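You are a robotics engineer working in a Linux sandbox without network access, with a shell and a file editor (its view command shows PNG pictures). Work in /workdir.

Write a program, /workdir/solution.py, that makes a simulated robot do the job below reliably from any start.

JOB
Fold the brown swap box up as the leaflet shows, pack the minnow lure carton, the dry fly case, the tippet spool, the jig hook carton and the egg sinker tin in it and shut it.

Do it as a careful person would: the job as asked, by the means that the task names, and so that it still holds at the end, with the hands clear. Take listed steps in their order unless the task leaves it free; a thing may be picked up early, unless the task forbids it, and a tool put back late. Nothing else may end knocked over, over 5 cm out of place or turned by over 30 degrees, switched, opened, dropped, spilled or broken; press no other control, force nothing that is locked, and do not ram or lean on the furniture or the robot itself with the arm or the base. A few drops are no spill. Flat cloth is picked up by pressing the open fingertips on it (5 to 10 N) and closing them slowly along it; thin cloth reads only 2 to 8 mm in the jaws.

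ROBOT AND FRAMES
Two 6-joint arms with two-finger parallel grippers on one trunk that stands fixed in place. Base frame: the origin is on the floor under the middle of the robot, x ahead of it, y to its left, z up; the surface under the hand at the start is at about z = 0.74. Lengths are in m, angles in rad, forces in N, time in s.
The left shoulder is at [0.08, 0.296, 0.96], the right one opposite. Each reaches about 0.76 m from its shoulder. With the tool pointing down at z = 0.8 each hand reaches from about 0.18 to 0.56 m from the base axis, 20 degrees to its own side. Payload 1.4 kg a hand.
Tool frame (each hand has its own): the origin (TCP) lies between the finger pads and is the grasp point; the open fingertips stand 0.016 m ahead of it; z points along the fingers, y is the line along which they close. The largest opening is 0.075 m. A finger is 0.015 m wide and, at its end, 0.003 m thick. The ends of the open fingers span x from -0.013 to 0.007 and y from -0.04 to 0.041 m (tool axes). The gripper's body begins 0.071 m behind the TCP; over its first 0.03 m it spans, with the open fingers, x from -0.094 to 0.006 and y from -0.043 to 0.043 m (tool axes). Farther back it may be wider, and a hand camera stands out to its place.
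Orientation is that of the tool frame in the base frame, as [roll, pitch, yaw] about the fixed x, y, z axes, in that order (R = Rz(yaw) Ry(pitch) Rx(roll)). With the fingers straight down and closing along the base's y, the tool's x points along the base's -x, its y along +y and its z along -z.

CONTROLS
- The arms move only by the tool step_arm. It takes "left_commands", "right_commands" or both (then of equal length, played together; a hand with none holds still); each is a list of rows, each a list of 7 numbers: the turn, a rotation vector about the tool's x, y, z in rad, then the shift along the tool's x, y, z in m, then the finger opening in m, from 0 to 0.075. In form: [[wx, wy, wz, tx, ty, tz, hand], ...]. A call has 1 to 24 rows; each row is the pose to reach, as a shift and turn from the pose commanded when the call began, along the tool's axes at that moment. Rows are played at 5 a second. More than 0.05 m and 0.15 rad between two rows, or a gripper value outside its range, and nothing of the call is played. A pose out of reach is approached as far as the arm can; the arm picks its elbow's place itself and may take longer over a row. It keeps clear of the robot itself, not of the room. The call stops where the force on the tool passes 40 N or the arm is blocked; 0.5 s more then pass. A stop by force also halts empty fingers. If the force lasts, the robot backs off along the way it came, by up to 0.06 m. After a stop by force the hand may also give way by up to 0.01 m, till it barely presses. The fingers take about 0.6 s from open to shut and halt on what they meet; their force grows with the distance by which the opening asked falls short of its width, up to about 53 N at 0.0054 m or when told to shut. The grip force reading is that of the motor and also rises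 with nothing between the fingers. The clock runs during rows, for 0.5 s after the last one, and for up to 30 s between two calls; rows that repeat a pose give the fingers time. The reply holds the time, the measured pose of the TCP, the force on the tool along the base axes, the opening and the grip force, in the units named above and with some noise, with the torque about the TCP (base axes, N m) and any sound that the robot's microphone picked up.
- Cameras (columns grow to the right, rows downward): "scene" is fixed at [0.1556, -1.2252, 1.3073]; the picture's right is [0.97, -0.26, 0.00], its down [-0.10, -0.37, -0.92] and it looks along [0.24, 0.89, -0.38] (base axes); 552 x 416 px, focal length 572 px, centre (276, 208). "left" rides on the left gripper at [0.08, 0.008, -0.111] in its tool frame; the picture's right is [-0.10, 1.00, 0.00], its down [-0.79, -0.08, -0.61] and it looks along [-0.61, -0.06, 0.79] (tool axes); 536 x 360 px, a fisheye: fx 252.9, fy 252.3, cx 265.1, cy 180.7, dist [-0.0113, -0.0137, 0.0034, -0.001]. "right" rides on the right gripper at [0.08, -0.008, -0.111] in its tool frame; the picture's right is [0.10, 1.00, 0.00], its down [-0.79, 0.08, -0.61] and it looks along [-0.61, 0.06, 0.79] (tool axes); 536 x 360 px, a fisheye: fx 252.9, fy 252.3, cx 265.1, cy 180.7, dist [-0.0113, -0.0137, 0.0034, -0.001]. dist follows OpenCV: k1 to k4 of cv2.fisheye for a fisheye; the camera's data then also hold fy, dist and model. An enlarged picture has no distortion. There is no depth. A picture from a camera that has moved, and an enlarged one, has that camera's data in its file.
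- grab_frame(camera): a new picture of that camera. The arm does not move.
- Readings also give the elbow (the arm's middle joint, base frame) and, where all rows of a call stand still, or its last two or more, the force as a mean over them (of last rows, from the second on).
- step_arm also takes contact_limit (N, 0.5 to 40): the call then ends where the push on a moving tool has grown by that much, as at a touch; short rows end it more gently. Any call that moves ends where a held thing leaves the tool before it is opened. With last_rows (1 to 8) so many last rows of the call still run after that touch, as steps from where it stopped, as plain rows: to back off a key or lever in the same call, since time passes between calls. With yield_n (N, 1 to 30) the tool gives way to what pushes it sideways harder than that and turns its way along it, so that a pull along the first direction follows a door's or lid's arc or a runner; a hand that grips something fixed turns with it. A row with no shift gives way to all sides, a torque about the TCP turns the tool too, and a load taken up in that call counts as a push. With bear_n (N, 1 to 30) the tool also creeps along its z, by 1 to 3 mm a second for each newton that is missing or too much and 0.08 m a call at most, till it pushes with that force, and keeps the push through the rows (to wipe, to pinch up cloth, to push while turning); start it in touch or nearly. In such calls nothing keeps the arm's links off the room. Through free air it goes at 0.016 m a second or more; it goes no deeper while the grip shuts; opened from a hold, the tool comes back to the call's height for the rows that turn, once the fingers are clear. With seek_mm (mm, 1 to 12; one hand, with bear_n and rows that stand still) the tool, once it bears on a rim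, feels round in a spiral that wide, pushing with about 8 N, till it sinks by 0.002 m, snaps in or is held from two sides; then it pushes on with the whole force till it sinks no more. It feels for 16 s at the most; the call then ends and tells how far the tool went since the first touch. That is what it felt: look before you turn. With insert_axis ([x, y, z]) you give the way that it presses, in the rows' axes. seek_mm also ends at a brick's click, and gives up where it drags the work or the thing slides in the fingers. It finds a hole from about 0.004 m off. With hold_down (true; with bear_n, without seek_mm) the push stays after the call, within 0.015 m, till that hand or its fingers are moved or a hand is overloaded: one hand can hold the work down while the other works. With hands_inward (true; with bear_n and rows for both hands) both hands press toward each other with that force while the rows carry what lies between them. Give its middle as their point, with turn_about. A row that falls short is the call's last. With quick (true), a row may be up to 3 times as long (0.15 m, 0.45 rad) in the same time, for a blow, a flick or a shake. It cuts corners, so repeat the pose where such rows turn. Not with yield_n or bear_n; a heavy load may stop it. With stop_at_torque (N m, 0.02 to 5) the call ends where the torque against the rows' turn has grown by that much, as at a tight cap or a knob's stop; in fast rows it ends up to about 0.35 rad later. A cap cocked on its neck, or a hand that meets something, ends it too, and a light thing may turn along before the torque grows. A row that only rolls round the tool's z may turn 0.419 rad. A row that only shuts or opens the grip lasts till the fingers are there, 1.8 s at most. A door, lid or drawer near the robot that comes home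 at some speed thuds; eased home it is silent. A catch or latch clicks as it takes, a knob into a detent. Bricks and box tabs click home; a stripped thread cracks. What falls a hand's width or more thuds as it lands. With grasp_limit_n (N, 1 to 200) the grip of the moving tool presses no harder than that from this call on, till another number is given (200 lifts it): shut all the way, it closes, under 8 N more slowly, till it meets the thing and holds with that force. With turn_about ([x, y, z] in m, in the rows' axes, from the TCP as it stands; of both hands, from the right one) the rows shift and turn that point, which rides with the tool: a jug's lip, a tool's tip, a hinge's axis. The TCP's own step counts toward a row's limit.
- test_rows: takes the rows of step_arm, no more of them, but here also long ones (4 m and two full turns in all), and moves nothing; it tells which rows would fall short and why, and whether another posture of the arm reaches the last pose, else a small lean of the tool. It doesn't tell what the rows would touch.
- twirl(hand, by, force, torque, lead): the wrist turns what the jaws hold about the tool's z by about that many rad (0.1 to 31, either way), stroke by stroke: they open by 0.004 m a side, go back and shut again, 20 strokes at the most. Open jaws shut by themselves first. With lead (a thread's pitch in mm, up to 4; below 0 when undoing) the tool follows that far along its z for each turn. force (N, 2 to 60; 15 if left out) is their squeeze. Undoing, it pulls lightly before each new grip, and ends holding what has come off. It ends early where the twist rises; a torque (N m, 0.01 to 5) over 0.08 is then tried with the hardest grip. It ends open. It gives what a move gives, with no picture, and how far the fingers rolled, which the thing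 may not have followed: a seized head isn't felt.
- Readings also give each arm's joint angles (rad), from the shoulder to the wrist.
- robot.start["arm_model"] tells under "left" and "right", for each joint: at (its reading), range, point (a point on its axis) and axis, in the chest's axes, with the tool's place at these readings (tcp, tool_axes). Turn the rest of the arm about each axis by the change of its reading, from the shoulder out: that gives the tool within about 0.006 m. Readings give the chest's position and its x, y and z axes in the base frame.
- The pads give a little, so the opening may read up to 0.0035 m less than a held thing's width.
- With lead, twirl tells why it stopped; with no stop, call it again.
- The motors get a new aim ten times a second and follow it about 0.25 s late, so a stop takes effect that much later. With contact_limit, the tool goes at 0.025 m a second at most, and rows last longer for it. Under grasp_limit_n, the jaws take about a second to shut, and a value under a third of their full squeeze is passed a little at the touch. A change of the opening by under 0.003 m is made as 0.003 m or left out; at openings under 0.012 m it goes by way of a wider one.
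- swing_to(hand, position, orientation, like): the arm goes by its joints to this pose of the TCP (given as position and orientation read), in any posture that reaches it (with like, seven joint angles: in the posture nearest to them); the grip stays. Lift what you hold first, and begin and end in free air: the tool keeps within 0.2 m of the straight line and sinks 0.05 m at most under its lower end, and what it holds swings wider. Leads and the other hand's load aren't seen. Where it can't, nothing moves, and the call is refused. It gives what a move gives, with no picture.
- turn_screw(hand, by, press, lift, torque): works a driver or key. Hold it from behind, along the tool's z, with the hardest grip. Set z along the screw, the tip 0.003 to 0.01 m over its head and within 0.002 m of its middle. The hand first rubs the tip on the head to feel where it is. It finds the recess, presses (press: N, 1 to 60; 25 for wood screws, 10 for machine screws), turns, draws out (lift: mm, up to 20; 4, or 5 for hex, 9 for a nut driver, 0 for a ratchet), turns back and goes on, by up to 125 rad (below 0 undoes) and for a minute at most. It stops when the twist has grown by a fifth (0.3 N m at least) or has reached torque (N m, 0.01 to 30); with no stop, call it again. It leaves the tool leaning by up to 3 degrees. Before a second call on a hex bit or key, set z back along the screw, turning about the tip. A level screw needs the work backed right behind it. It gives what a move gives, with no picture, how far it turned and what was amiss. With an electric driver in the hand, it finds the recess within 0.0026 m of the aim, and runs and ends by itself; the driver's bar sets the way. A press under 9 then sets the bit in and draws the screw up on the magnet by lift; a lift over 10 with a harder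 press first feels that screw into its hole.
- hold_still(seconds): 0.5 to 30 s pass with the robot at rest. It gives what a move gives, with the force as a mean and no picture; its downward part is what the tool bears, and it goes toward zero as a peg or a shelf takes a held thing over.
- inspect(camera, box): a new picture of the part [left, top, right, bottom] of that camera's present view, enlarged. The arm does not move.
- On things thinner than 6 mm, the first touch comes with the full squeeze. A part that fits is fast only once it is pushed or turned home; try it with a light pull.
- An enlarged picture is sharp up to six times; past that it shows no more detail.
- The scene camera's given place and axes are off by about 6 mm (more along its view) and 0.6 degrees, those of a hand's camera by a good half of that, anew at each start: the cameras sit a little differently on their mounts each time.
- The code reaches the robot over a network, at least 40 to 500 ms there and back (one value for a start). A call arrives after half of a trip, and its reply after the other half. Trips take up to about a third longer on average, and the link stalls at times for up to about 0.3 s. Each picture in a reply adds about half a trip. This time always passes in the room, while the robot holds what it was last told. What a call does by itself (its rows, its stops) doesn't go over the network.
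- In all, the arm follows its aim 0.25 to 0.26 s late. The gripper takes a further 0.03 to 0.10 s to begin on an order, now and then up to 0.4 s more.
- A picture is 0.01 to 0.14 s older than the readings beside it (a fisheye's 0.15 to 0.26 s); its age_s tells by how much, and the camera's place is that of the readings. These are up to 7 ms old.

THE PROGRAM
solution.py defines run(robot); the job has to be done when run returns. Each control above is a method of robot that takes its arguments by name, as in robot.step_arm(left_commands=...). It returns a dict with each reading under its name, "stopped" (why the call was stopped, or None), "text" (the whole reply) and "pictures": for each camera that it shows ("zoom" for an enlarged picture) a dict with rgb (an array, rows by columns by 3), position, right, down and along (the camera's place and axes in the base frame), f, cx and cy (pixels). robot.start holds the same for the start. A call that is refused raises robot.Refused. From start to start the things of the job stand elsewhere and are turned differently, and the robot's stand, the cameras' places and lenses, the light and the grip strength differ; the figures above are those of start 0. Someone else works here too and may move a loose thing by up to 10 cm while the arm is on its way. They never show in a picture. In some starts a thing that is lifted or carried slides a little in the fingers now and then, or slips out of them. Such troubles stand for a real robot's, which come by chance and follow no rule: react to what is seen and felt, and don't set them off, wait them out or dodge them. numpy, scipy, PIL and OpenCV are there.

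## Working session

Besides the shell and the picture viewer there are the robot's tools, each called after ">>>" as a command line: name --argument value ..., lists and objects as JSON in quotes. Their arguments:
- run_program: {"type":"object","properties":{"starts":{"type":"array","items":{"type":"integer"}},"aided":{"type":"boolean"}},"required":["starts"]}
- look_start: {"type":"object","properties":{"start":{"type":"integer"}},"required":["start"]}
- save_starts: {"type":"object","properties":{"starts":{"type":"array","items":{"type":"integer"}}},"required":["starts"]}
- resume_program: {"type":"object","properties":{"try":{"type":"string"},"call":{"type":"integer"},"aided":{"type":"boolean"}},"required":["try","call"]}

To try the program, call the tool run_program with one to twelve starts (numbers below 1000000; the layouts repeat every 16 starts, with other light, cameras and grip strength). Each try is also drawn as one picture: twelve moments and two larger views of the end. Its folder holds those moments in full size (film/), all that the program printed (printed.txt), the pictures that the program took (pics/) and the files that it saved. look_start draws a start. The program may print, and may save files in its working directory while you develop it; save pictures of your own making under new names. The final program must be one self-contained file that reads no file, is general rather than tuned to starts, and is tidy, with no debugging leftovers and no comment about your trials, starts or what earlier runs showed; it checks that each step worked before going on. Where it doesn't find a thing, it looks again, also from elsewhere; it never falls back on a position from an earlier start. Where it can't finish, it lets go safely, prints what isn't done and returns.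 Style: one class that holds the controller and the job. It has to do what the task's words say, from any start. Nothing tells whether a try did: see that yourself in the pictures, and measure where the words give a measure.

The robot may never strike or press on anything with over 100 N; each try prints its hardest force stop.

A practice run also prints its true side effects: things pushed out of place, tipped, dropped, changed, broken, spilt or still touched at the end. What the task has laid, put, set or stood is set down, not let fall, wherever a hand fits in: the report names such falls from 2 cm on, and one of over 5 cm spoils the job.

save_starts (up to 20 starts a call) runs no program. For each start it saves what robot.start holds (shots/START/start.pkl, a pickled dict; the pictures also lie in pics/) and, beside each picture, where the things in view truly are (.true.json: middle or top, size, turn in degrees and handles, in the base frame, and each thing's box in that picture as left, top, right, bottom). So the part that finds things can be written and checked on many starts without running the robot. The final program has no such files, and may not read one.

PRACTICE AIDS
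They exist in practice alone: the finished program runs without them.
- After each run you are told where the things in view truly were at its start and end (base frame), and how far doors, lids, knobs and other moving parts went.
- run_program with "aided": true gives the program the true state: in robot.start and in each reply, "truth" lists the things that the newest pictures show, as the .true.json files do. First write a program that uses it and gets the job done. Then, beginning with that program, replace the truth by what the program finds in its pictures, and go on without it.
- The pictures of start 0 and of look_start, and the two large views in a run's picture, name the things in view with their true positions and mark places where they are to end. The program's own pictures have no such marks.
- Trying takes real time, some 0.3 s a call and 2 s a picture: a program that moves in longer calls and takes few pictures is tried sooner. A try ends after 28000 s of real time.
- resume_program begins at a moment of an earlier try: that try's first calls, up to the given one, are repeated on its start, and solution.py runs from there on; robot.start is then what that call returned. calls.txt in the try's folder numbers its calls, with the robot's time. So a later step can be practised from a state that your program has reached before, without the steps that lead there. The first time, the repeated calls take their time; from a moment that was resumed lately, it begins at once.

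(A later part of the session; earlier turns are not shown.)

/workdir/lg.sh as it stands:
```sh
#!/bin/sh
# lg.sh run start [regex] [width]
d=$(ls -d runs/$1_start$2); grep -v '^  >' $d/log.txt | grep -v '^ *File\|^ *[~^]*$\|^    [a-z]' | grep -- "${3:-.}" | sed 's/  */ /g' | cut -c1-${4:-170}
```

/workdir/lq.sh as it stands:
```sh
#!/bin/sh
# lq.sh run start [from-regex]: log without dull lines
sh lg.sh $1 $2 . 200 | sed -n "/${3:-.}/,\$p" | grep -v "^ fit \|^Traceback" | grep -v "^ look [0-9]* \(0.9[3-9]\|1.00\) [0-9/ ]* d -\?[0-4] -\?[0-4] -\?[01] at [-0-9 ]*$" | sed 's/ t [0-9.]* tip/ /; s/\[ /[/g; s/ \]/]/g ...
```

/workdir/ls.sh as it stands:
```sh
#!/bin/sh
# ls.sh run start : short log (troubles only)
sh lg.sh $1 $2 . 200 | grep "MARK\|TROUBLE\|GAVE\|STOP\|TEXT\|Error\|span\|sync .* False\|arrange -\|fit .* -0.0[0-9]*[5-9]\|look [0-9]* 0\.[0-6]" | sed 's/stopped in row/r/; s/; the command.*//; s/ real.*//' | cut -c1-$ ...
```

```bash
cd /workdir && for s in 48 49 50 51 52 53 54 56 57 58 61 62; do echo "--- $s"; sh ls.sh 062 $s; done 2>&1 | cut -c1-200 | head -220
```

```text
--- 48
find 1 | fold_sides 237 | fold_ears 310 | 
# 356 STOP r 2 (left hand): the held thing left the tool
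# 363 TEXT ['heard: click, click']
fold_front 381 | fold_back 437 | fold_wings 484 | pack 635 | shut 692 | 
--- 49
find 1 | fold_sides 260 | fold_ears 390 | 
# 441 STOP r 1 (left hand): the held thing left the tool
# 446 STOP r 7 (left hand): the force on the tool passed its limit at 40 N (the readings
# 452 TEXT ['heard: click, click']
fold_front 470 | fold_back 527 | fold_wings 580 | 
 remark arrange -0.004 [ 0.385 -0.175 -10. ]
 look 0675 0.49 143/291 d 0 0 0 at 391 -174 -10 
 look 0675 0.51 75/248 span 110 d 0 0 0 at 391 -174 -10 
 look 0676 0.64 lead 4 d -33 11 -1 at 359 -163 -11 back 39/38 lid 18/?
 look 0705 0.66 127/290 d 2 1 -1 at 361 -163 -11 
 look 0732 0.62 134/217 d -0 -1 -0 at 360 -164 -11 
 remark TROUBLE the minnow lure carton is not in sight
 look 0904 0.50 lead 3 d 0 0 0 at 358 -166 -11 back 40/38 lid 16/20 flap 59/66
 look 0904 0.72 lead 119 span 110 d 35 -9 0 at 393 -175 -10 back 45/38 lid 11/20
 look 0992 0.64 207/324 d -2 0 -1 at 394 -175 -11 
pack 1008 | 
 look 1013 0.67 lead 3 d -17 8 2 at 380 -168 -8 back 42/38 lid 14/20
 look 1022 0.56 158/293 266/463 d 0 0 0 at 398 -177 -10 
 look 1022 0.61 134/307 194/448 span 110 d -20 4 2 at 377 -173 -9 
 look 1026 0.64 177/267 317/500 d 5 -0 1 at 382 -173 -7 
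shut 1074 | 
--- 50
find 1 | fold_sides 228 | fold_ears 351 | 
# 399 STOP r 2 (left hand): the held thing left the tool
# 403 STOP r 7 (left hand): the force on the tool passed its limit at 40 N (the readings
# 409 TEXT ['heard: click, click']
fold_front 427 | 
# 443 STOP r 1 (left hand): the held thing left the tool
fold_back 516 | fold_wings 567 | pack 709 | 
 look 0719 0.69 143/286 351/433 d 7 -2 -1 at 412 -106 -1 
shut 764 | 
--- 51
find 1 | fold_sides 219 | fold_ears 288 | 
# 335 STOP r 2 (left hand): the held thing left the tool
# 342 TEXT ['heard: click, click']
fold_front 360 | fold_back 419 | fold_wings 474 | pack 675 | 
 look 0702 0.64 lead 6 d 5 -10 -1 at 392 -205 -21 lid 73/72 flap 58/65
shut 734 | 
--- 52
find 1 | fold_sides 214 | fold_ears 283 | 
# 328 STOP r 1 (left hand): the held thing left the tool
# 332 STOP r 2 (left hand): the held thing left the tool
# 336 STOP r 5 (left hand): the held thing left the tool
# 346 TEXT ['heard: click, click']
fold_front 364 | fold_back 417 | fold_wings 481 | pack 622 | shut 676 | 
--- 53
find 1 | 
# 121 STOP r 7 (right hand): the force on the tool passed its limit at 51 N (the reading
 remark fit right -0.008
fold_sides 258 | fold_ears 358 | 
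# 405 STOP r 1 (left hand): the held thing left the tool
# 410 STOP r 2 (left hand): the held thing left the tool
# 414 STOP r 7 (left hand): the force on the tool passed its limit at 41 N (the readings
# 422 TEXT ['heard: click, click']
fold_front 440 | fold_back 498 | fold_wings 549 | 
# 584 STOP r 3 (left hand): the held thing left the tool
# 588 STOP r 2 (left hand): the force on the tool passed its limit at 40 N (the readings
pack 722 | shut 777 | 
--- 54
find 1 | fold_sides 219 | fold_ears 318 | 
# 392 STOP r 2 (left hand): the held thing left the tool
# 393 STOP stopped (left hand): the held thing left the tool
# 393 TEXT ['stopped (left hand): the held thing left the tool
 remark sync left False
# 399 TEXT ['heard: click, click']
fold_front 419 | 
 look 0443 0.59 lead 1 d -7 5 -3 at 401 -139 -5 back 49/? lid -2/6
 look 0446 0.58 lead 12 d 6 6 2 at 407 -134 -3 back 42/? lid 7/6
fold_back 480 | 
# 517 TEXT ['right hand out of reach, approached as far as the arm can: row 16 (row 16: the arm would meet the other arm; short by
 look 0531 0.67 lead 62 d 1 -1 -0 at 413 -93 -1 back 47/? lid 23/? wingN 89/56
fold_wings 541 | 
# 598 STOP r 14 (left hand): the held thing left the tool
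 look 0618 0.67 238/353 d 0 -1 0 at 414 -90 -1 wingN 88/56
 remark TROUBLE the jig hook carton is not in sight
 look 0675 0.69 lead 25 d 1 -1 -0 at 415 -91 -1 back 41/38 lid 15/20 flap 59/66 wingN 87/56
 look 0787 0.67 253/377 d -1 -0 -0 at 414 -89 -1 flap 58/66
 look 0818 0.67 257/385 d 6 1 -1 at 414 -89 -1 
 look 0846 0.68 260/385 d -1 -0 -1 at 414 -89 -1 
pack 855 | 
 look 0868 0.69 250/356 277/410 d -0 1 1 at 415 -90 -0 lid 28/20 flap 57/66 wingN 86/56
 look 0899 0.61 lead 12 d 1 4 0 at 414 -93 -0 back 75/75 lid 62/61 wingN 87/14
 look 0904 0.68 lead 134 d 0 1 -0 at 414 -92 -0 back 50/? lid 51/49 wingN 78/14
 look 0908 0.67 lead 238 d -4 -0 -0 at 410 -92 -1 back 50/52 lid 51/49 wingN 78/14
 look 0913 0.61 271/418 316/552 d 2 -1 0 at 413 -93 -0 
 look 0929 0.68 lead 27 d -0 -8 1 at 412 -101 0 lid 74/73 flap 60/70
 look 0945 0.59 lead 48 d 2 4 0 at 415 -97 0 back 69/72 lid 64/60 wingN 78/14
 look 0950 0.69 lead 114 d -0 -0 -1 at 414 -97 -0 back 51/? lid 52/51 wingN 78/14
 look 0954 0.67 lead 250 d -3 1 0 at 411 -95 -0 back 50/52 lid 53/51 wingN 78/14
 look 0959 0.63 275/416 338/554 d 1 -2 0 at 412 -98 -0 
 look 0975 0.64 lead inf d 0 -7 0 at 412 -105 0 lid 74/73 flap 64/71
 look 0989 0.61 lead 43 d 2 5 -0 at 414 -100 0 back 70/73 lid 64/60 wingN 78/14
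 remark TROUBLE the lid does not stay shut
 look 1003 0.69 lead 170 d -1 2 -1 at 413 -97 -1 back 50/52 lid 53/51 wingN 77/14
 look 1008 0.62 274/409 337/569 d 0 -2 0 at 413 -99 -1 fearN 82/90
 look 1024 0.65 lead 11 d -0 -7 1 at 413 -105 -0 lid 74/73 flap 69/71
 look 1040 0.59 lead 10 d 5 5 -1 at 417 -100 -1 back 72/74 lid 62/60 wingN 76/14
 look 1045 0.69 lead 86 d -1 -0 0 at 416 -101 -1 back 51/? lid 53/51 wingN 77/14
 look 1049 0.67 lead 167 d -2 0 -0 at 415 -100 -1 back 51/52 lid 53/51 wingN 77/14
 look 1054 0.63 276/413 336/562 d -0 -1 0 at 414 -102 -1 
 look 1070 0.61 lead 34 d 0 -6 1 at 415 -108 -1 lid 74/73 flap 69/72
 look 1086 0.58 lead 6 d 3 4 -1 at 418 -103 -2 back 75/74 lid 61/61 wingN 77/14
 look 1090 0.63 lead 114 d 1 1 0 at 419 -102 -1 back 73/74 lid 63/61 fearN 82/90 wingN 77/14
 look 1095 0.67 lead 90 d 1 1 -0 at 419 -101 -1 back 50/? lid 54/51 wingN 77/14
 look 1099 0.67 lead 148 d -4 -1 -0 at 415 -102 -2 back 50/52 lid 53/51 wingN 77/14
 look 1104 0.61 266/397 320/567 d 2 -1 -0 at 417 -103 -2 
 look 1120 0.65 lead 41 d -1 -6 0 at 416 -109 -1 lid 74/73 flap 69/71
 look 1135 0.59 lead 41 d 3 2 -1 at 418 -107 -2 back 75/74 lid 61/61 wingN 77/14
 look 1140 0.68 lead 112 d 0 2 0 at 418 -105 -2 back 50/? lid 54/51 wingN 74/14
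 remark TROUBLE the lid does not stay shut
 look 1145 0.68 lead 66 d -1 0 0 at 418 -105 -2 back 51/52 lid 53/51 wingN 74/14
 look 1149 0.68 lead 261 d -1 1 -0 at 417 -104 -2 back 50/52 lid 54/51 wingN 74/14
 look 1154 0.62 261/397 333/563 d 1 -1 -0 at 418 -105 -2 inner 89/96
 look 1169 0.63 lead inf d -1 -6 0 at 417 -111 -2 inner 89/96 lid 74/73 flap 69/71
 look 1185 0.57 lead 26 d 0 0 0 at 417 -111 -2 inner 89/96 back 87/73 lid 84/60 wingN 74/14
 look 1185 0.56 lead 10 span 110 d 0 0 0 at 417 -111 -2 inner 89/96 back 87/73 lid 84/60 wingN 74/14
 look 1189 0.24 lead 1 d 0 0 0 at 417 -111 -2 inner 89/96 back 87/70 lid 84/60 flap 72/92 wingN 74/14
 look 1189 0.56 lead 42 span 110 d 0 0 0 at 417 -111 -2 inner 89/96 back 87/70 lid 84/60 flap 72/92 wingN 74/14
 look 1193 0.19 lead 24 d 0 0 0 at 417 -111 -2 inner 89/96 back 87/70 lid 84/60 wingN 74/14
 look 1193 0.59 lead 18 span 110 d -33 7 38 at 385 -104 36 inner 88/96 back 69/70 lid 82/60 wingN 74/14
 look 1198 0.63 lead 64 d -1 -1 0 at 384 -105 36 inner 88/96 back 51/? lid 53/51 fearN 81/90
 look 1203 0.62 391/528 267/540 d -1 -0 0 at 383 -105 36 inner 89/96 fearN 82/90
 look 1220 0.64 316/473 371/595 d 5 5 0 at 415 -109 0 inner 85/96 fearN 81/90 wingN 69/14
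 look 1232 0.66 lead 319 d 3 4 0 at 413 -110 0 inner 85/97 back 49/? lid 52/? fearN 81/90 wingN 69/14
 look 1237 0.67 290/422 358/544 d -1 1 1 at 412 -109 1 inner 85/97 fearN 81/90
 look 1253 0.62 lead inf d -1 -8 -0 at 412 -117 1 inner 85/97 lid 74/74 flap 70/71
 look 1268 0.61 lead 42 d 4 3 -1 at 415 -114 -0 inner 85/97 back 73/74 lid 62/61 wingN 69/13
 look 1273 0.67 lead 99 d 0 0 -0 at 416 -113 -0 inner 85/97 back 51/? lid 54/52 fearN 81/90 wingN 69/13
 look 1277 0.67 lead 158 d -2 1 0 at 414 -112 -0 back 50/52 lid 54/52 wingN 69/13
 look 1282 0.63 275/412 325/535 d 0 -1 0 at 414 -114 -0 inner 85/97 fearN 80/90
 look 1298 0.62 lead inf d 0 -6 -0 at 414 -120 -0 inner 85/97 lid 74/73 flap 70/72
 look 1314 0.59 lead 34 d 4 3 -1 at 418 -117 -1 inner 85/97 back 73/74 lid 63/61 wingN 68/13
 look 1319 0.62 lead 119 d -1 -1 -0 at 417 -117 -1 inner 85/97 back 51/? lid 54/52 fearN 80/90 wingN 68/13
 remark TROUBLE the lid does not stay shut
GAVE UP

--- 56
find 1 | fold_sides 271 | fold_ears 370 | 
# 423 STOP r 1 (left hand): the held thing left the tool
# 427 STOP r 3 (left hand): the held thing left the tool
# 434 TEXT ['heard: click, click']
fold_front 452 | fold_back 514 | fold_wings 568 | 
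 remark arrange -0.002 [ 0.385 -0.164 -10. ]
pack 790 | shut 852 | 
--- 57
find 1 | fold_sides 254 | fold_ears 383 | 
# 429 STOP r 1 (left hand): the held thing left the tool
# 434 STOP r 2 (left hand): the held thing left the tool
# 438 STOP r 4 (left hand): the held thing left the tool
# 446 TEXT ['heard: click, click']
fold_front 464 | fold_back 523 | fold_wings 568 | 
 remark arrange -0.006 [ 0.385 -0.176 -10. ]
 remark arrange -0.002 [ 0.41 -0.201 0. ]
 remark TROUBLE the left hand has no room to work
 remark arrange -0.006 [ 0.385 -0.174 -10. ]
 remark TROUBLE the left hand has no room to work
 remark arrange -0.006 [ 0.385 -0.174 -10. ]
 remark TROUBLE the left hand has no room to work
GAVE UP

--- 58
find 1 | 
# 122 STOP r 7 (left hand): the arm was blocked (hand on something outside)
fold_sides 284 | fold_ears 434 | 
# 489 STOP r 2 (left hand): the held thing left the tool
# 496 TEXT ['heard: click, click']
fold_front 514 | 
 look 0540 0.53 lead 9 d 0 0 0 at 400 -198 -2 back 44/? lid 6/2
 look 0540 0.55 lead 19 span 110 d 0 0 0 at 400 -198 -2 back 44/? lid 6/2
 look 0543 0.50 lead 10 d 0 0 0 at 400 -198 -2 back 44/? lid 6/2
 look 0543 0.57 lead 4 span 110 d 0 0 0 at 400 -198 -2 back 44/? lid 6/2
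 look 0546 0.59 lead 16 d 20 21 -1 at 421 -177 -3 back 31/? lid 17/2
 look 0554 0.68 lead 48 d -21 -17 0 at 380 -194 -10 back 40/? lid 4/?
fold_back 580 | 
 look 0630 0.69 lead 116 d 1 -3 -1 at 411 -156 -1 back 40/? lid 24/? flap 2/-7
 look 0634 0.65 lead 9 d -1 -1 -0 at 410 -157 -1 back 40/? lid 25/? flap 2/-7
fold_wings 643 | 
 look 0743 0.69 245/355 d -1 -1 0 at 392 -132 1 
 look 0783 0.67 259/387 d -1 -2 -0 at 391 -132 1 
 look 0820 0.69 255/370 d 1 -3 -0 at 392 -132 1 
pack 834 | 
 look 0839 0.66 246/386 301/444 d 0 0 -1 at 392 -133 0 
 look 0851 0.69 lead inf d 0 5 0 at 402 -177 -10 back 34/? lid 24/?
 look 0856 0.68 214/291 276/425 d 2 -1 0 at 404 -178 -10 
 look 0872 0.69 lead inf d -1 -7 -1 at 403 -185 -10 lid 74/73 flap 68/64
shut 904 | 
--- 61
find 1 | fold_sides 221 | fold_ears 305 | 
# 364 STOP r 1 (left hand): the held thing left the tool
# 372 TEXT ['heard: click, click']
fold_front 390 | fold_back 451 | fold_wings 524 | pack 718 | shut 775 | 
--- 62
find 1 | fold_sides 254 | fold_ears 384 | 
 remark arrange -0.004 [ 0.372 -0.211 -10. ]
# 435 STOP r 1 (left hand): the held thing left the tool
# 436 STOP stopped (left hand): the held thing left the tool
# 436 TEXT ['stopped (left hand): the held thing left the tool
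 remark sync left False
# 439 STOP r 2 (left hand): the held thing left the tool
 remark arrange -0.003 [ 0.385 -0.204 -10. ]
# 511 TEXT ['heard: click, click']
fold_front 529 | 
 remark TROUBLE the back wall does not come up
fold_back 677 | fold_wings 728 | 
 remark arrange -0.011 [ 0.36 -0.218 -20. ]
 remark arrange -0.006 [ 0.36 -0.218 -20. ]
pack 916 | 
 look 0930 0.61 111/113 229/442 d 4 -7 -0 at 363 -222 -20 flap 57/65
shut 982 | 
```

```bash
cd /workdir && cat src/d_lid.py src/f_job.py
```

```text
    # ------------------------------------------------------------------ back wall, wings and flap

    def grip_front(self):
        """Have the left hand hold the tray by the near end of its double front wall, unless it does."""
        def paths(along=(-0.05,)):
            return self.grip_paths([(x, *spot[1:]) for x in along], [lean(0, tilt) for tilt in (25, 32, 40, 15)])

        arm, spot = self.arms["left"], vec(-0.05, 0.078, 0.028 if any(map(self.packed, self.goods)) else 0.016)
        self.withdraw("right")
        if arm.grip > 0 or arm.gap < 0.005 or np.linalg.norm(self.local(self.tool("left")[0]) - spot) > 0.025:
            if arm.wrench.any() or arm.grip == 0 < arm.gap - 0.001:
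                self.lift_off("left", 0.03)
            if self.best_fit("left", paths())[0] < -0.004:
                self.grip("left", lambda: paths((-0.02, 0.01, 0.04)), 0.005)
                self.arrange("left", YAWS, left=paths)
                self.lift_off("left", 0.03)
            self.grip("left", paths, 0.005)

    def back_paths(self):
        """Ways to get a finger under the lid's end and swing the back wall up with it."""
        def under(angle, force=1.5, radius=0.19):
            tip = crease.point + radius * crease.radial(angle) - 0.004 * crease.onward(angle)
            return pose(tip, R, 0, force * crease.onward(angle))

        crease = self.crease("back")
        low = crease.point + 0.25 * crease.out + 0.014 * UP
        for heading in (80, 70, 60, 50, 40):
            R = self.facing(rz(heading - 90) @ rx(60) @ DOWN)
            yield [pose(low + 0.08 * UP, R, 0), pose(low), pose(low - 0.05 * crease.out), under(15, radius=0.2), under(25, radius=0.2),
                   *map(under, range(35, 102, 11)), *[under(angle, 0) for angle in (90, 70, 45)], under(35, 0, 0.25)]

    def raise_back(self):
        """Lift the tray so that the lid comes off the table, and swing the back wall up."""
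        poses = self.approach("right", self.back_paths)
        spot, R = self.aimed("left")
        self.reach("right", poses[1], within=0.003)
        self.move("left", pose(), pose(spot + 0.035 * UP, rot(self.crease("back").axis * 0.05) @ R), step=0.01)
        self.move("right", *poses[2:5], step=0.012)
        self.probe("right", "arc")
        self.move("left", pose(spot, R), pose(force=-18 * UP), step=0.008)
        self.move("right", *poses[5:-4], step=0.012)
        self.dwell(15)
        self.probe("right", "up")
        self.move("right", *poses[-4:], step=0.02)
        self.relax(3, "flap")
        self.loosen(0.006, 2)
        self.look("right", back=(0, 44, 55), lid=(-3, 6, 45))

    def fold_back(self, least=62):
        """Raise the back wall and the lid till the lid stands at some angle to the table."""
        for _ in range(3):
            if self.angle("back") + self.angle("lid") < 30:
                self.grip_front()
                self.arrange("left", (0, -8, -15), right=self.back_paths)
                self.raise_back()
        if self.angle("back") + self.angle("lid") < 30:
            raise Failed("the back wall does not come up")
        for attempt in range(2):
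            if self.angle("back") + self.angle("lid") < least:
                self.crease_lid(48 + 6 * attempt)

    def crease_lid(self, lid):
        """Bend the lid some way over the upright back wall, so that it stays raised."""
        self.stand_tray(dict(left=self.backing_paths, right=self.lid_paths))
        self.stand_lid_up(lid)
        self.dwell(20)
        self.probe("right", "stood")
        steps = np.linspace(1, 0, 10)
        self.together({"right": [self.raising(t, lid, max(0, 7 * t - 3), 0.01 * (1 - t)) for t in steps],
                       "left": [self.backing(max(0, 7 * t - 2), 13) for t in steps]})
        self.move("right", self.raising(0, off=0.03), step=0.012)
        self.move("left", self.backing(), self.backing(off=0.012))
        self.lift_off("left")
        self.look("left", "right", back=(5, 48, 62), lid=(0, 22, 50))

    def look_at_lid(self, *hands):
        """Look at the box, whose raised lid may have sunk or risen a little."""
        self.look(*hands, **{name: self.angle(name) + vec(-14, 0, 9) for name in ("back", "lid")})

    def twist(self, name, yaws, paths, rest):
        """Take a wing or the flap by its faces and turn it in about its crease, so far that it stays."""
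        for _ in range(4):
            if self.angle(name) > rest - 5:
                return
            self.fold_back(52)
            self.grip_front()
            self.arrange("left", yaws, right=paths)
            poses = self.approach("right", paths, self.look_at_lid)
            self.reach("right", poses[1], step=0.015, within=0.002)
            self.move("right", *[poses[2]] * 3)
            self.probe("right", "gripped")
            if self.arms["right"].gap > 0.001:
                self.move("right", *poses[3:-4], step=0.008)
                self.dwell(15)
                self.probe("right", "twisted")
                held = self.arms["right"].gap > 0.001
                self.move("right", *poses[-4:], step=0.015)
                if held:
                    self.expect(name, rest, 2)
                    return
            else:
                self.move("right", poses[1], poses[0], step=0.015)
            self.survey("right")
            self.look("right", **{name: (-10, self.angle(name), 95)})
        raise Failed("a wing or the flap does not fold")

    def wing_path(self, name, slant, lead):
        crease, start = self.crease(name, -0.043), self.angle(name) + lead
        down = unit(self.crease(name, 0.01).point - self.crease(name).point)

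        def at(angle, gap, back=0.0):
            radial = crease.radial(angle)
            z = cos(slant) * down - sin(slant) * radial
            return pose(crease.point + 0.021 * radial - back * z, axes(z, np.cross(radial, z)), gap)

        wide = 0.04 + 0.0006 * lead
        return [at(start, wide, 0.08), at(start, wide), *[at(angle, 0) for angle in (*np.linspace(start, 150, 10), 120, 90)],
                at(90, 0.02), at(90, 0.02, 0.08)]

    def flap_path(self, slant, along):
        start, lid, across = max(self.angle("flap"), 5), self.angle("lid"), self.box_frame()[1][:, 0]
        give = np.clip(self.angle("back") + lid - 44, 0, 34)

        def at(angle, gap, back=0.0, strain=0.0):
            crease = self.crease("flap", along, lid=lid - give * strain)
            z = sin(slant) * across - cos(slant) * crease.radial(angle)
            return pose(crease.point + 0.013 * crease.radial(angle) - back * z, axes(z, np.cross(across, z)), gap, -1.5 * strain * crease.up)

        return [at(start, 0.045, 0.06), at(start, 0.045), *[at(start + (115 - start) * t, 0, 0, min(1, 2 * t)) for t in np.linspace(0, 1, 11)],
                at(92, 0, 0, 0.7), at(69, 0, 0, 0.4), at(69, 0.03, 0, 0.4), at(69, 0.03, 0.06, 0.4)]

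    def fold_wings(self):
        for name in ("wingF", "wingN"):
            self.twist(name, (-50, -60, -70, -40), lambda: (self.wing_path(name, slant, lead) for lead in (0, 20) for slant in (20, 10, 0)), 89)
        self.twist("flap", (0, -10, -20, -30, -40), lambda: (self.flap_path(slant, along) for slant in (30, 40, 48) for along in (-0.02, 0.03)), 60)

    # ------------------------------------------------------------------ shutting

    def astride(self, lid, press, heel, gap=0.07):
        """The pose with one fingertip low on the upright back wall and the other on the lid, and their two pushes."""
        crease = self.crease("lid", 0, back=90)
        low = crease.point - 0.0145 * crease.out - CARD / 2 * crease.up
        surface = crease.point - CARD / 2 * crease.onward(lid)
        along = (low - surface) @ crease.radial(lid)
        high = surface + (along + math.sqrt(along ** 2 + gap ** 2 - (low - surface) @ (low - surface))) * crease.radial(lid)
        y = unit(high - low)
        R = axes(np.cross(y, -crease.axis), y)
        meet = high + crease.onward(lid) * (high - low)[2] / sin(lid)
        return pose(meet, R, gap, press * crease.onward(lid) + heel * crease.up, at=(meet - (low + high) / 2) @ R)

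    def on_flap(self, R, lid, flap, push=0.0, drag=0.0, off=0.0):
        """The pose in which the shut fingers bear on the flap's outer face, the back wall being upright."""
        crease = self.crease("flap", 0, back=90, lid=lid)
        spot = crease.point + 0.018 * crease.radial(flap) - (CARD / 2 + off) * crease.onward(flap)
        return pose(spot, R, 0, -push * self.box_frame()[1][:, 1] - drag * UP, at=(0, -0.003, 0))

    def backing(self, force=0.0, weight=0.0, off=0.0, rise=0.0):
        """The pose in which the left fingers straddle the front wall's outer edge, to back the tray and hold it down."""
        return pose(self.world((0, 0.083 + off, 0.036 + off / 3 + rise)), self.facing(rz(15) @ rx(-55) @ DOWN), 0.012,
                    self.facing(vec(0, -force, -weight)), finger=1)

    def raising(self, t, end=40, force=0.0, off=0.0):
        """The pose in which a right finger has pushed the lid part of the way from its rest to an upright back wall.
        The finger slides toward the hinge, so that its friction keeps the tray from tipping."""
        back, lid = self.angle("back"), self.angle("lid")
        crease, angle = self.crease("lid", 0, back=back + (90 - back) * t), lid + (max(end, lid) - lid) * t
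        spot = crease.point + (0.072 - 0.015 * t) * crease.radial(angle) - CARD / 2 * crease.onward(angle) + self.facing(vec(0, -off, 0))
        return pose(spot, self.astride(40, 0, 0).R, 0.07, force * crease.onward(angle), finger=1)

    def flap_paths(self):
        for tilt, pitch in ((22, 0), (22, 15), (28, 25)):
            R = self.facing(rx(-tilt) @ ry(-pitch) @ DOWN)
            yield [self.on_flap(R, 72, 65), self.on_flap(R, 72, 112, 12), *self.backing_paths()[0]]

    def backing_paths(self):
        return [[self.backing(off=0.03, rise=0.05), self.backing(), self.backing(5, 13)]]

    def lid_paths(self):
        return [[self.raising(0, off=0.05), self.raising(0.5, force=2), self.astride(40, 3, 0), self.astride(72, 4.5, 10.5), self.astride(83, 6.5, 0)]]

    def stand_tray(self, *needs):
        """Slide the tray, unless it stands so, to where the hands can take the paths of the first of some needs
        that can be met, and let go of it."""
        self.withdraw("right")
        for work in needs:
            if min(self.best_fit(hand, paths())[0] for hand, paths in work.items()) > -0.003 and abs(self.x[5]) < 0.6:
                break
            self.grip_front()
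            if self.arrange("left", YAWS, **work) > -0.003:
                break
        if self.arms["left"].wrench.any():
            self.lift_off("left", 0.03)
        self.look_at_lid("left")

    def stand_lid_up(self, lid=40):
        """Push the back wall upright with the right hand, while the left backs the tray."""
        self.swing("right", self.raising(0, off=0.05))
        self.approach("left", self.backing_paths)
        self.reach("left", self.backing(off=0.012), self.backing(off=0.003, rise=0.003), step=0.01)
        self.move("left", *[self.backing(2, rise=0.003)] * 2, self.backing(2.5, 13), step=0.003)
        self.probe("left", "backed")
        self.move("right", self.raising(0, off=0.05), self.raising(0, off=0.008), step=0.01)
        steps = np.linspace(0, 1, 13)
        self.together({"right": [self.raising(t, lid, t * lid / 13) for t in steps], "left": [self.backing(2.5 + 2.5 * t, 13) for t in steps]})
        self.probe("right", "raised")

    def bring_lid_over(self):
        """Take the lid nearly down with one finger, while the other keeps the back wall upright."""
        steps, lid = np.linspace(0, 1, 13), max(40, self.angle("lid"))
        self.together({"right": [self.astride(lid + (AJAR - lid) * t, 3 + t, 2 * min(1, 3 * t)) for t in steps],
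                       "left": [self.backing(5, 13) for t in steps]})
        self.together({"right": [self.astride(AJAR, 4, 0)] * 4, "left": [self.backing(5 * t, 13 * t) for t in (0.6, 0.3, 0, 0)]})
        self.probe("right", "over")
        self.move("left", self.backing(off=0.025), step=0.012)

    def tuck_flap(self):
        """See where the flap hangs, bend it in over the front wall and take it down behind it."""
        _, y, z = self.local(self.finger("right", 1)) - self.local(self.crease("lid", 0, back=90).point)
        lid, flap = math.degrees(math.atan2(y, z - CARD / 2)), self.angle("flap")
        R = self.first_fit("left", self.flap_paths())[0].R
        self.move("left", self.on_flap(R, lid, flap, off=0.035), step=0.012)
        self.expect("back", 90, 1)
        self.look("left", lid=(lid - 8, lid, lid + 8), flap=(flap - 15, flap, flap + 15))
        lid, flap, steps = self.angle("back") + self.angle("lid") - 90, self.angle("flap"), np.linspace(0, 1, 13)
        self.reach("left", self.on_flap(R, lid, flap, off=0.015), self.on_flap(R, lid, flap, off=0.003), step=0.008)
        self.together({"right": [self.astride(AJAR, 4, 10.5 * t) for t in steps],
                       "left": [self.on_flap(R, lid, flap + (112 - flap) * t, 12 * t, 0.5 + 2 * t) for t in steps]})
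        self.probe("left", "bent")
        steps = steps[::2]
        self.together({"right": [self.astride(AJAR + (83 - lid) * t, 4.5, 10.5) for t in steps],
                       "left": [self.on_flap(R, lid + (85 - lid) * t, 112 - 7 * t, 12, 3) for t in steps]})
        self.probe("left", "tucked")
        self.together({"right": [self.astride(AJAR + 83 - lid + 2 * t, 4.5 + 2 * t, 10.5 * (1 - t)) for t in steps],
                       "left": [self.on_flap(R, 85 - 2 * t, 105 - 30 * t, 12 * max(0, 1 - 1.3 * t)) for t in steps]})
        self.move("right", self.astride(AJAR + 84 - lid, 2, 0))
        self.move("left", pose(self.world((0, 0.105, 0.1))), step=0.012)
        self.lift_off("right")
        self.expect("flap", 72, 2)
        self.look("left", back=(40, 87, 91), lid=(30, 84, 95))
        self.withdraw("right")

    def shut(self):
        for _ in range(3):
            self.withdraw("left")
            self.stand_tray(dict(left=self.flap_paths, right=self.lid_paths))
            self.stand_lid_up()
            self.bring_lid_over()
            self.tuck_flap()
            if self.angle("back") + self.angle("lid") > 166:
                self.press("left", (0, 0.068, 0.046), [lean(0, tilt) for tilt in (5, 20, 35)] + [lean(-60, 40)], 7, 0.018)
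                self.dwell(20)
                self.probe("left", "home")
                self.lift_off("left")
                self.expect("back", 88, 1.5)
                self.look("left", lid=(45, 91, 96))
                self.withdraw("left")
                if self.angle("back") + self.angle("lid") > 176:
                    return
            self.survey("left")
        raise Failed("the lid does not stay shut")

    # ------------------------------------------------------------------ the job

    def let_go(self):
        """Take both hands off the work and out of the way, as far as that can be done."""
        for action in (self.set_down if self.arms["left"].grip == 0 and self.arms["left"].gap > 0.02 else tuple,
                       lambda: self.withdraw(*HANDS), lambda: self.withdraw("right"), lambda: self.withdraw("left")):
            try:
                action()
            except (Failed, self.robot.Refused):
                continue

    def persist(self, step):
        """Do a step; after a failure, let go, look at the box and go on with what is left of it. Gives the last trouble."""
        for attempt in range(3):
            try:
                if attempt and self.calibrated:
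                    self.survey("right")
                    self.withdraw("right")
                return step()
            except (Failed, self.robot.Refused) as error:
                trouble = error
                self.remark("TROUBLE", error)
                self.let_go()
        return trouble

    def work(self):
        steps = [(self.find, "find the blank"), (self.fold_sides, "fold up the sides"), (self.fold_ears, "fold in the ears"),
                 (self.fold_front, "fold and lock the front wall"), (self.fold_back, "raise the back wall and the lid"),
                 (self.fold_wings, "fold the lid's wings and flap"), (self.pack, "pack the goods"), (self.shut, "shut the box")]
        for i, (step, _) in enumerate(steps):
            trouble = self.persist(step)
            if trouble:
                print("Stopped because %s. Not done: %s." % (trouble, "; ".join(words for _, words in steps[i:])))
                return
        self.let_go()
        print("The box is folded, packed and shut.")


def run(robot):
    BoxPacker(robot).work()
```

```bash
cd /workdir && sh lq.sh 062 54 '== fold_back' | cut -c1-190 | head -70
```

```text
===== fold_back
 look 0423 0.85 402/474 289/341 d 1 -0 -0 at 409 -141 -2 
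 remark arrange 0.011 [0.409 -0.141 -1.837]
 look 0431 0.89 223/251 171/192 d -1 -3 0 at 407 -144 -2 
# 435 arc right  [1.5 -265.1 85.7] miss [1.5 -0.6 3.3] [0.3 -0.9 -0.3] F [1.7 -5.1 -2.8] gap 0.0 grip 39.2
# 439 up right  [-1.6 -45.8 191.2] miss [-1.6 3.4 2.4] [0.8 -0.3 0.9] F [3.4 -3.1 -0.4] gap 0.0 grip 39.7
 look 0443 0.59 lead 1 d -7 5 -3 at 401 -139 -5 back 49/? lid -2/6
 look 0446 0.58 lead 12 d 6 6 2 at 407 -134 -3 back 42/? lid 7/6
 look 0453 0.80 lead 67 d 1 -5 1 at 408 -139 -2 back 42/? lid 6/?
 look 0459 0.88 151/209 349/360 d 1 -1 -0 at 409 -139 -3 
# 466 backed left  [1.7 76.6 37.1] miss [0.5 -3.1 -3.9] [0.9 -0.3 0.2] F [1. 2.3 13.9] gap 0.0125 grip 4.2
# 468 raised right  [0.7 -68.4 49.3] miss [0.2 -9.7 -5.3] [-1.4 0.2 -0.7] F [3.8 -9.7 3.3] gap 0.0704 grip 3.8
# 469 stood right  [0.6 -67.9 48.3] miss [0.2 -9.2 -6.3] [-1.6 0.1 -0.7] F [0.2 -8.1 3.6] gap 0.0701 grip 2.3
 look 0479 0.83 lead 27 d 1 -10 -1 at 410 -149 -3 back 49/46 lid 23/25
MARK fold_back 480 975.8 real 1903 cpu 44
===== fold_wings
 look 0485 0.74 161/246 309/385 d -0 2 -0 at 410 -146 -3 
 remark arrange 0.015 [0.41 -0.105 -50.]
 look 0499 0.74 lead 21 d -4 0 -0 at 406 -104 -50 back 49/? lid 23/?
# 503 gripped right  [117.4 -146.7 146.1] miss [-0.5 0.9 -0.2] [-0. 0.1 0.2] F [3.4 -0.8 -0.4] gap 0.0021 grip 51.9
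# 506 twisted right  [80.3 -140. 149.5] miss [-1.6 -2.8 -0.1] [0.2 -0.5 -1.] F [2.3 -1.9 -0.3] gap 0.0021 grip 52.1
 remark arrange 0.015 [0.406 -0.104 -50.003]
 look 0513 0.73 lead 21 d 1 5 0 at 407 -99 -50 back 49/? lid 24/?
# 516 gripped right  [-117.8 -145.6 148.2] miss [-0.6 -1.1 1.] [-0.1 -0. 0.4] F [0.6 1.2 0.2] gap 0.0021 grip 51.8
# 517 TEXT ['right hand out of reach, approached as far as the arm can: row 16 (row 16: the arm would meet the other arm; short by 0.002 m and 0.07 rad)']
 remark sync right True
# 519 twisted right  [-106.1 -127.4 152.3] miss [0.8 -0.7 0.] [0. -0. -0.2] F [0.1 -0.2 0.6] gap 0.0021 grip 51.9
 remark arrange 0.015 [0.41 -0.091 0.]
 look 0527 0.70 lead 31 d 2 -2 -1 at 412 -92 -1 back 47/? lid 22/? wingN 89/56
 look 0531 0.67 lead 62 d 1 -1 -0 at 413 -93 -1 back 47/? lid 23/? wingN 89/56
# 536 gripped right  [-20.6 -167.6 188.5] miss [-0.6 -0.2 -1.5] [0.2 0.3 -0.] F [-1.2 1.3 -0.3] gap 0.0021 grip 52.0
# 539 twisted right  [-21.7 -210.2 137.1] miss [-1.7 -0.8 -7.6] [1.3 0.1 -0.1] F [-0.2 1.8 2.2] gap 0.0021 grip 52.2
MARK fold_wings 541 1139.7 real 2342 cpu 51
===== pack
 look 0550 0.70 lead 21 d 2 3 -0 at 415 -90 -1 back 37/38 lid 22/?
 spot 552 l minnow 0.86 [8. -7.] -0 [149. 258.]
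 spot 552 l dry fl 0.92 [10. -4.] 0 [66. 300.]
 spot 552 l tippet 0.10 [-12. -21.] 0 [-113. 319.]
 spot 552 l jig ho 0.90 [4. -5.] 0 [60. 207.]
 spot 552 l egg si 0.95 [9. -5.] 0 [142. 353.]
 spot 555 l minnow 0.92 [3. -8.] 0 [145. 255.]
 spot 555 l dry fl 0.95 [4. -6.] 0 [60. 296.]
 spot 555 l tippet 0.10 [-12. -21.] 0 [-112. 318.]
 spot 555 l jig ho -0.60 [2. -18.] -2 [59. 192.]
 spot 555 l egg si 1.00 [5. -9.] 0 [139. 347.]
 spot 558 l tippet 0.99 [2. -3.] 0 [-95. 337.]
 spot 558 l jig ho 0.44 [8. -10.] 5 [68. 200.]
 spot 559 s jig ho 0.10 [-8. -26.] -16 [50. 185.]
 spot 562 l jig ho -0.83 [2. -13.] -9 [60. 198.]
 spot 565 l jig ho 1.00 [4. -7.] -2 [59. 206.]
 spot 569 l minnow 0.86 [5. -10.] 1 [146. 256.]
 spot 572 l minnow 10.81 [7. -11.] 4 [147. 256.]
# 576 astride left  [147.6 254.6 12.1] miss [0.5 -1.1 0.1] [-0.3 -0. 0.] F [-11.2 0.2 -0.1] gap 0.058 grip 0.1
# 577 grasp left  [148. 254.7 12.3] miss [0.8 -1. 0.2] [0.1 -0.3 -0.2] F [1.1 0.1 0.4] gap 0.0293 grip 11.4
 look 0579 0.70 249/358 d 0 1 1 at 414 -89 -1 wingN 88/56
# 581 laid left  [63.1 2.9 8.1] miss [0. 1. 6.1] [0. -0.1 -0.] F [-1.9 1.1 3.4] gap 0.0293 grip 11.0
 spot 585 l minnow 0.74 [0. -7.] -2 [64. 7.]
 spot 588 l dry fl 0.97 [4. -8.] -0 [59. 296.]
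 spot 591 l dry fl 10.86 [4. -7.] 0 [59. 297.]
# 596 astride left  [59.1 298. 10.4] miss [0.1 0.8 -1.2] [0.1 0.1 0.1] F [0.5 0.5 -2.4] gap 0.0722 grip 0.0
# 597 grasp left  [63.2 294. 11.9] miss [4.1 -3.3 0.2] [-0.8 -0.7 -0.1] F [-2.2 0.3 0.1] gap 0.0438 grip 8.8
# 598 STOP stopped in row 14 (left hand): the held thing left the tool; the commanded pose is now the
 remark sync left True
 remark sync right True
 spot 604 l dry fl 0.73 [6. -16.] 0 [53. 205.]
 spot 607 l tippet 1.06 [6. -4.] 0 [-96. 334.]
 spot 610 l tippet 11.04 [6. -4.] 0 [-96. 334.]
# 614 astride left  [-97. 334.1 11.5] miss [-1. -0.2 0.1] [-0.2 -0. 0.] F [3.1 0.1 -1.9] gap 0.075 grip 0.1
# 615 grasp left  [-94.9 336.9 10.5] miss [1. 2.7 -0.9] [-0. 0.3 0.3] F [-1.6 -0.3 1.] gap 0.0493 grip 7.4
 look 0618 0.67 238/353 d 0 -1 0 at 414 -90 -1 wingN 88/56
```

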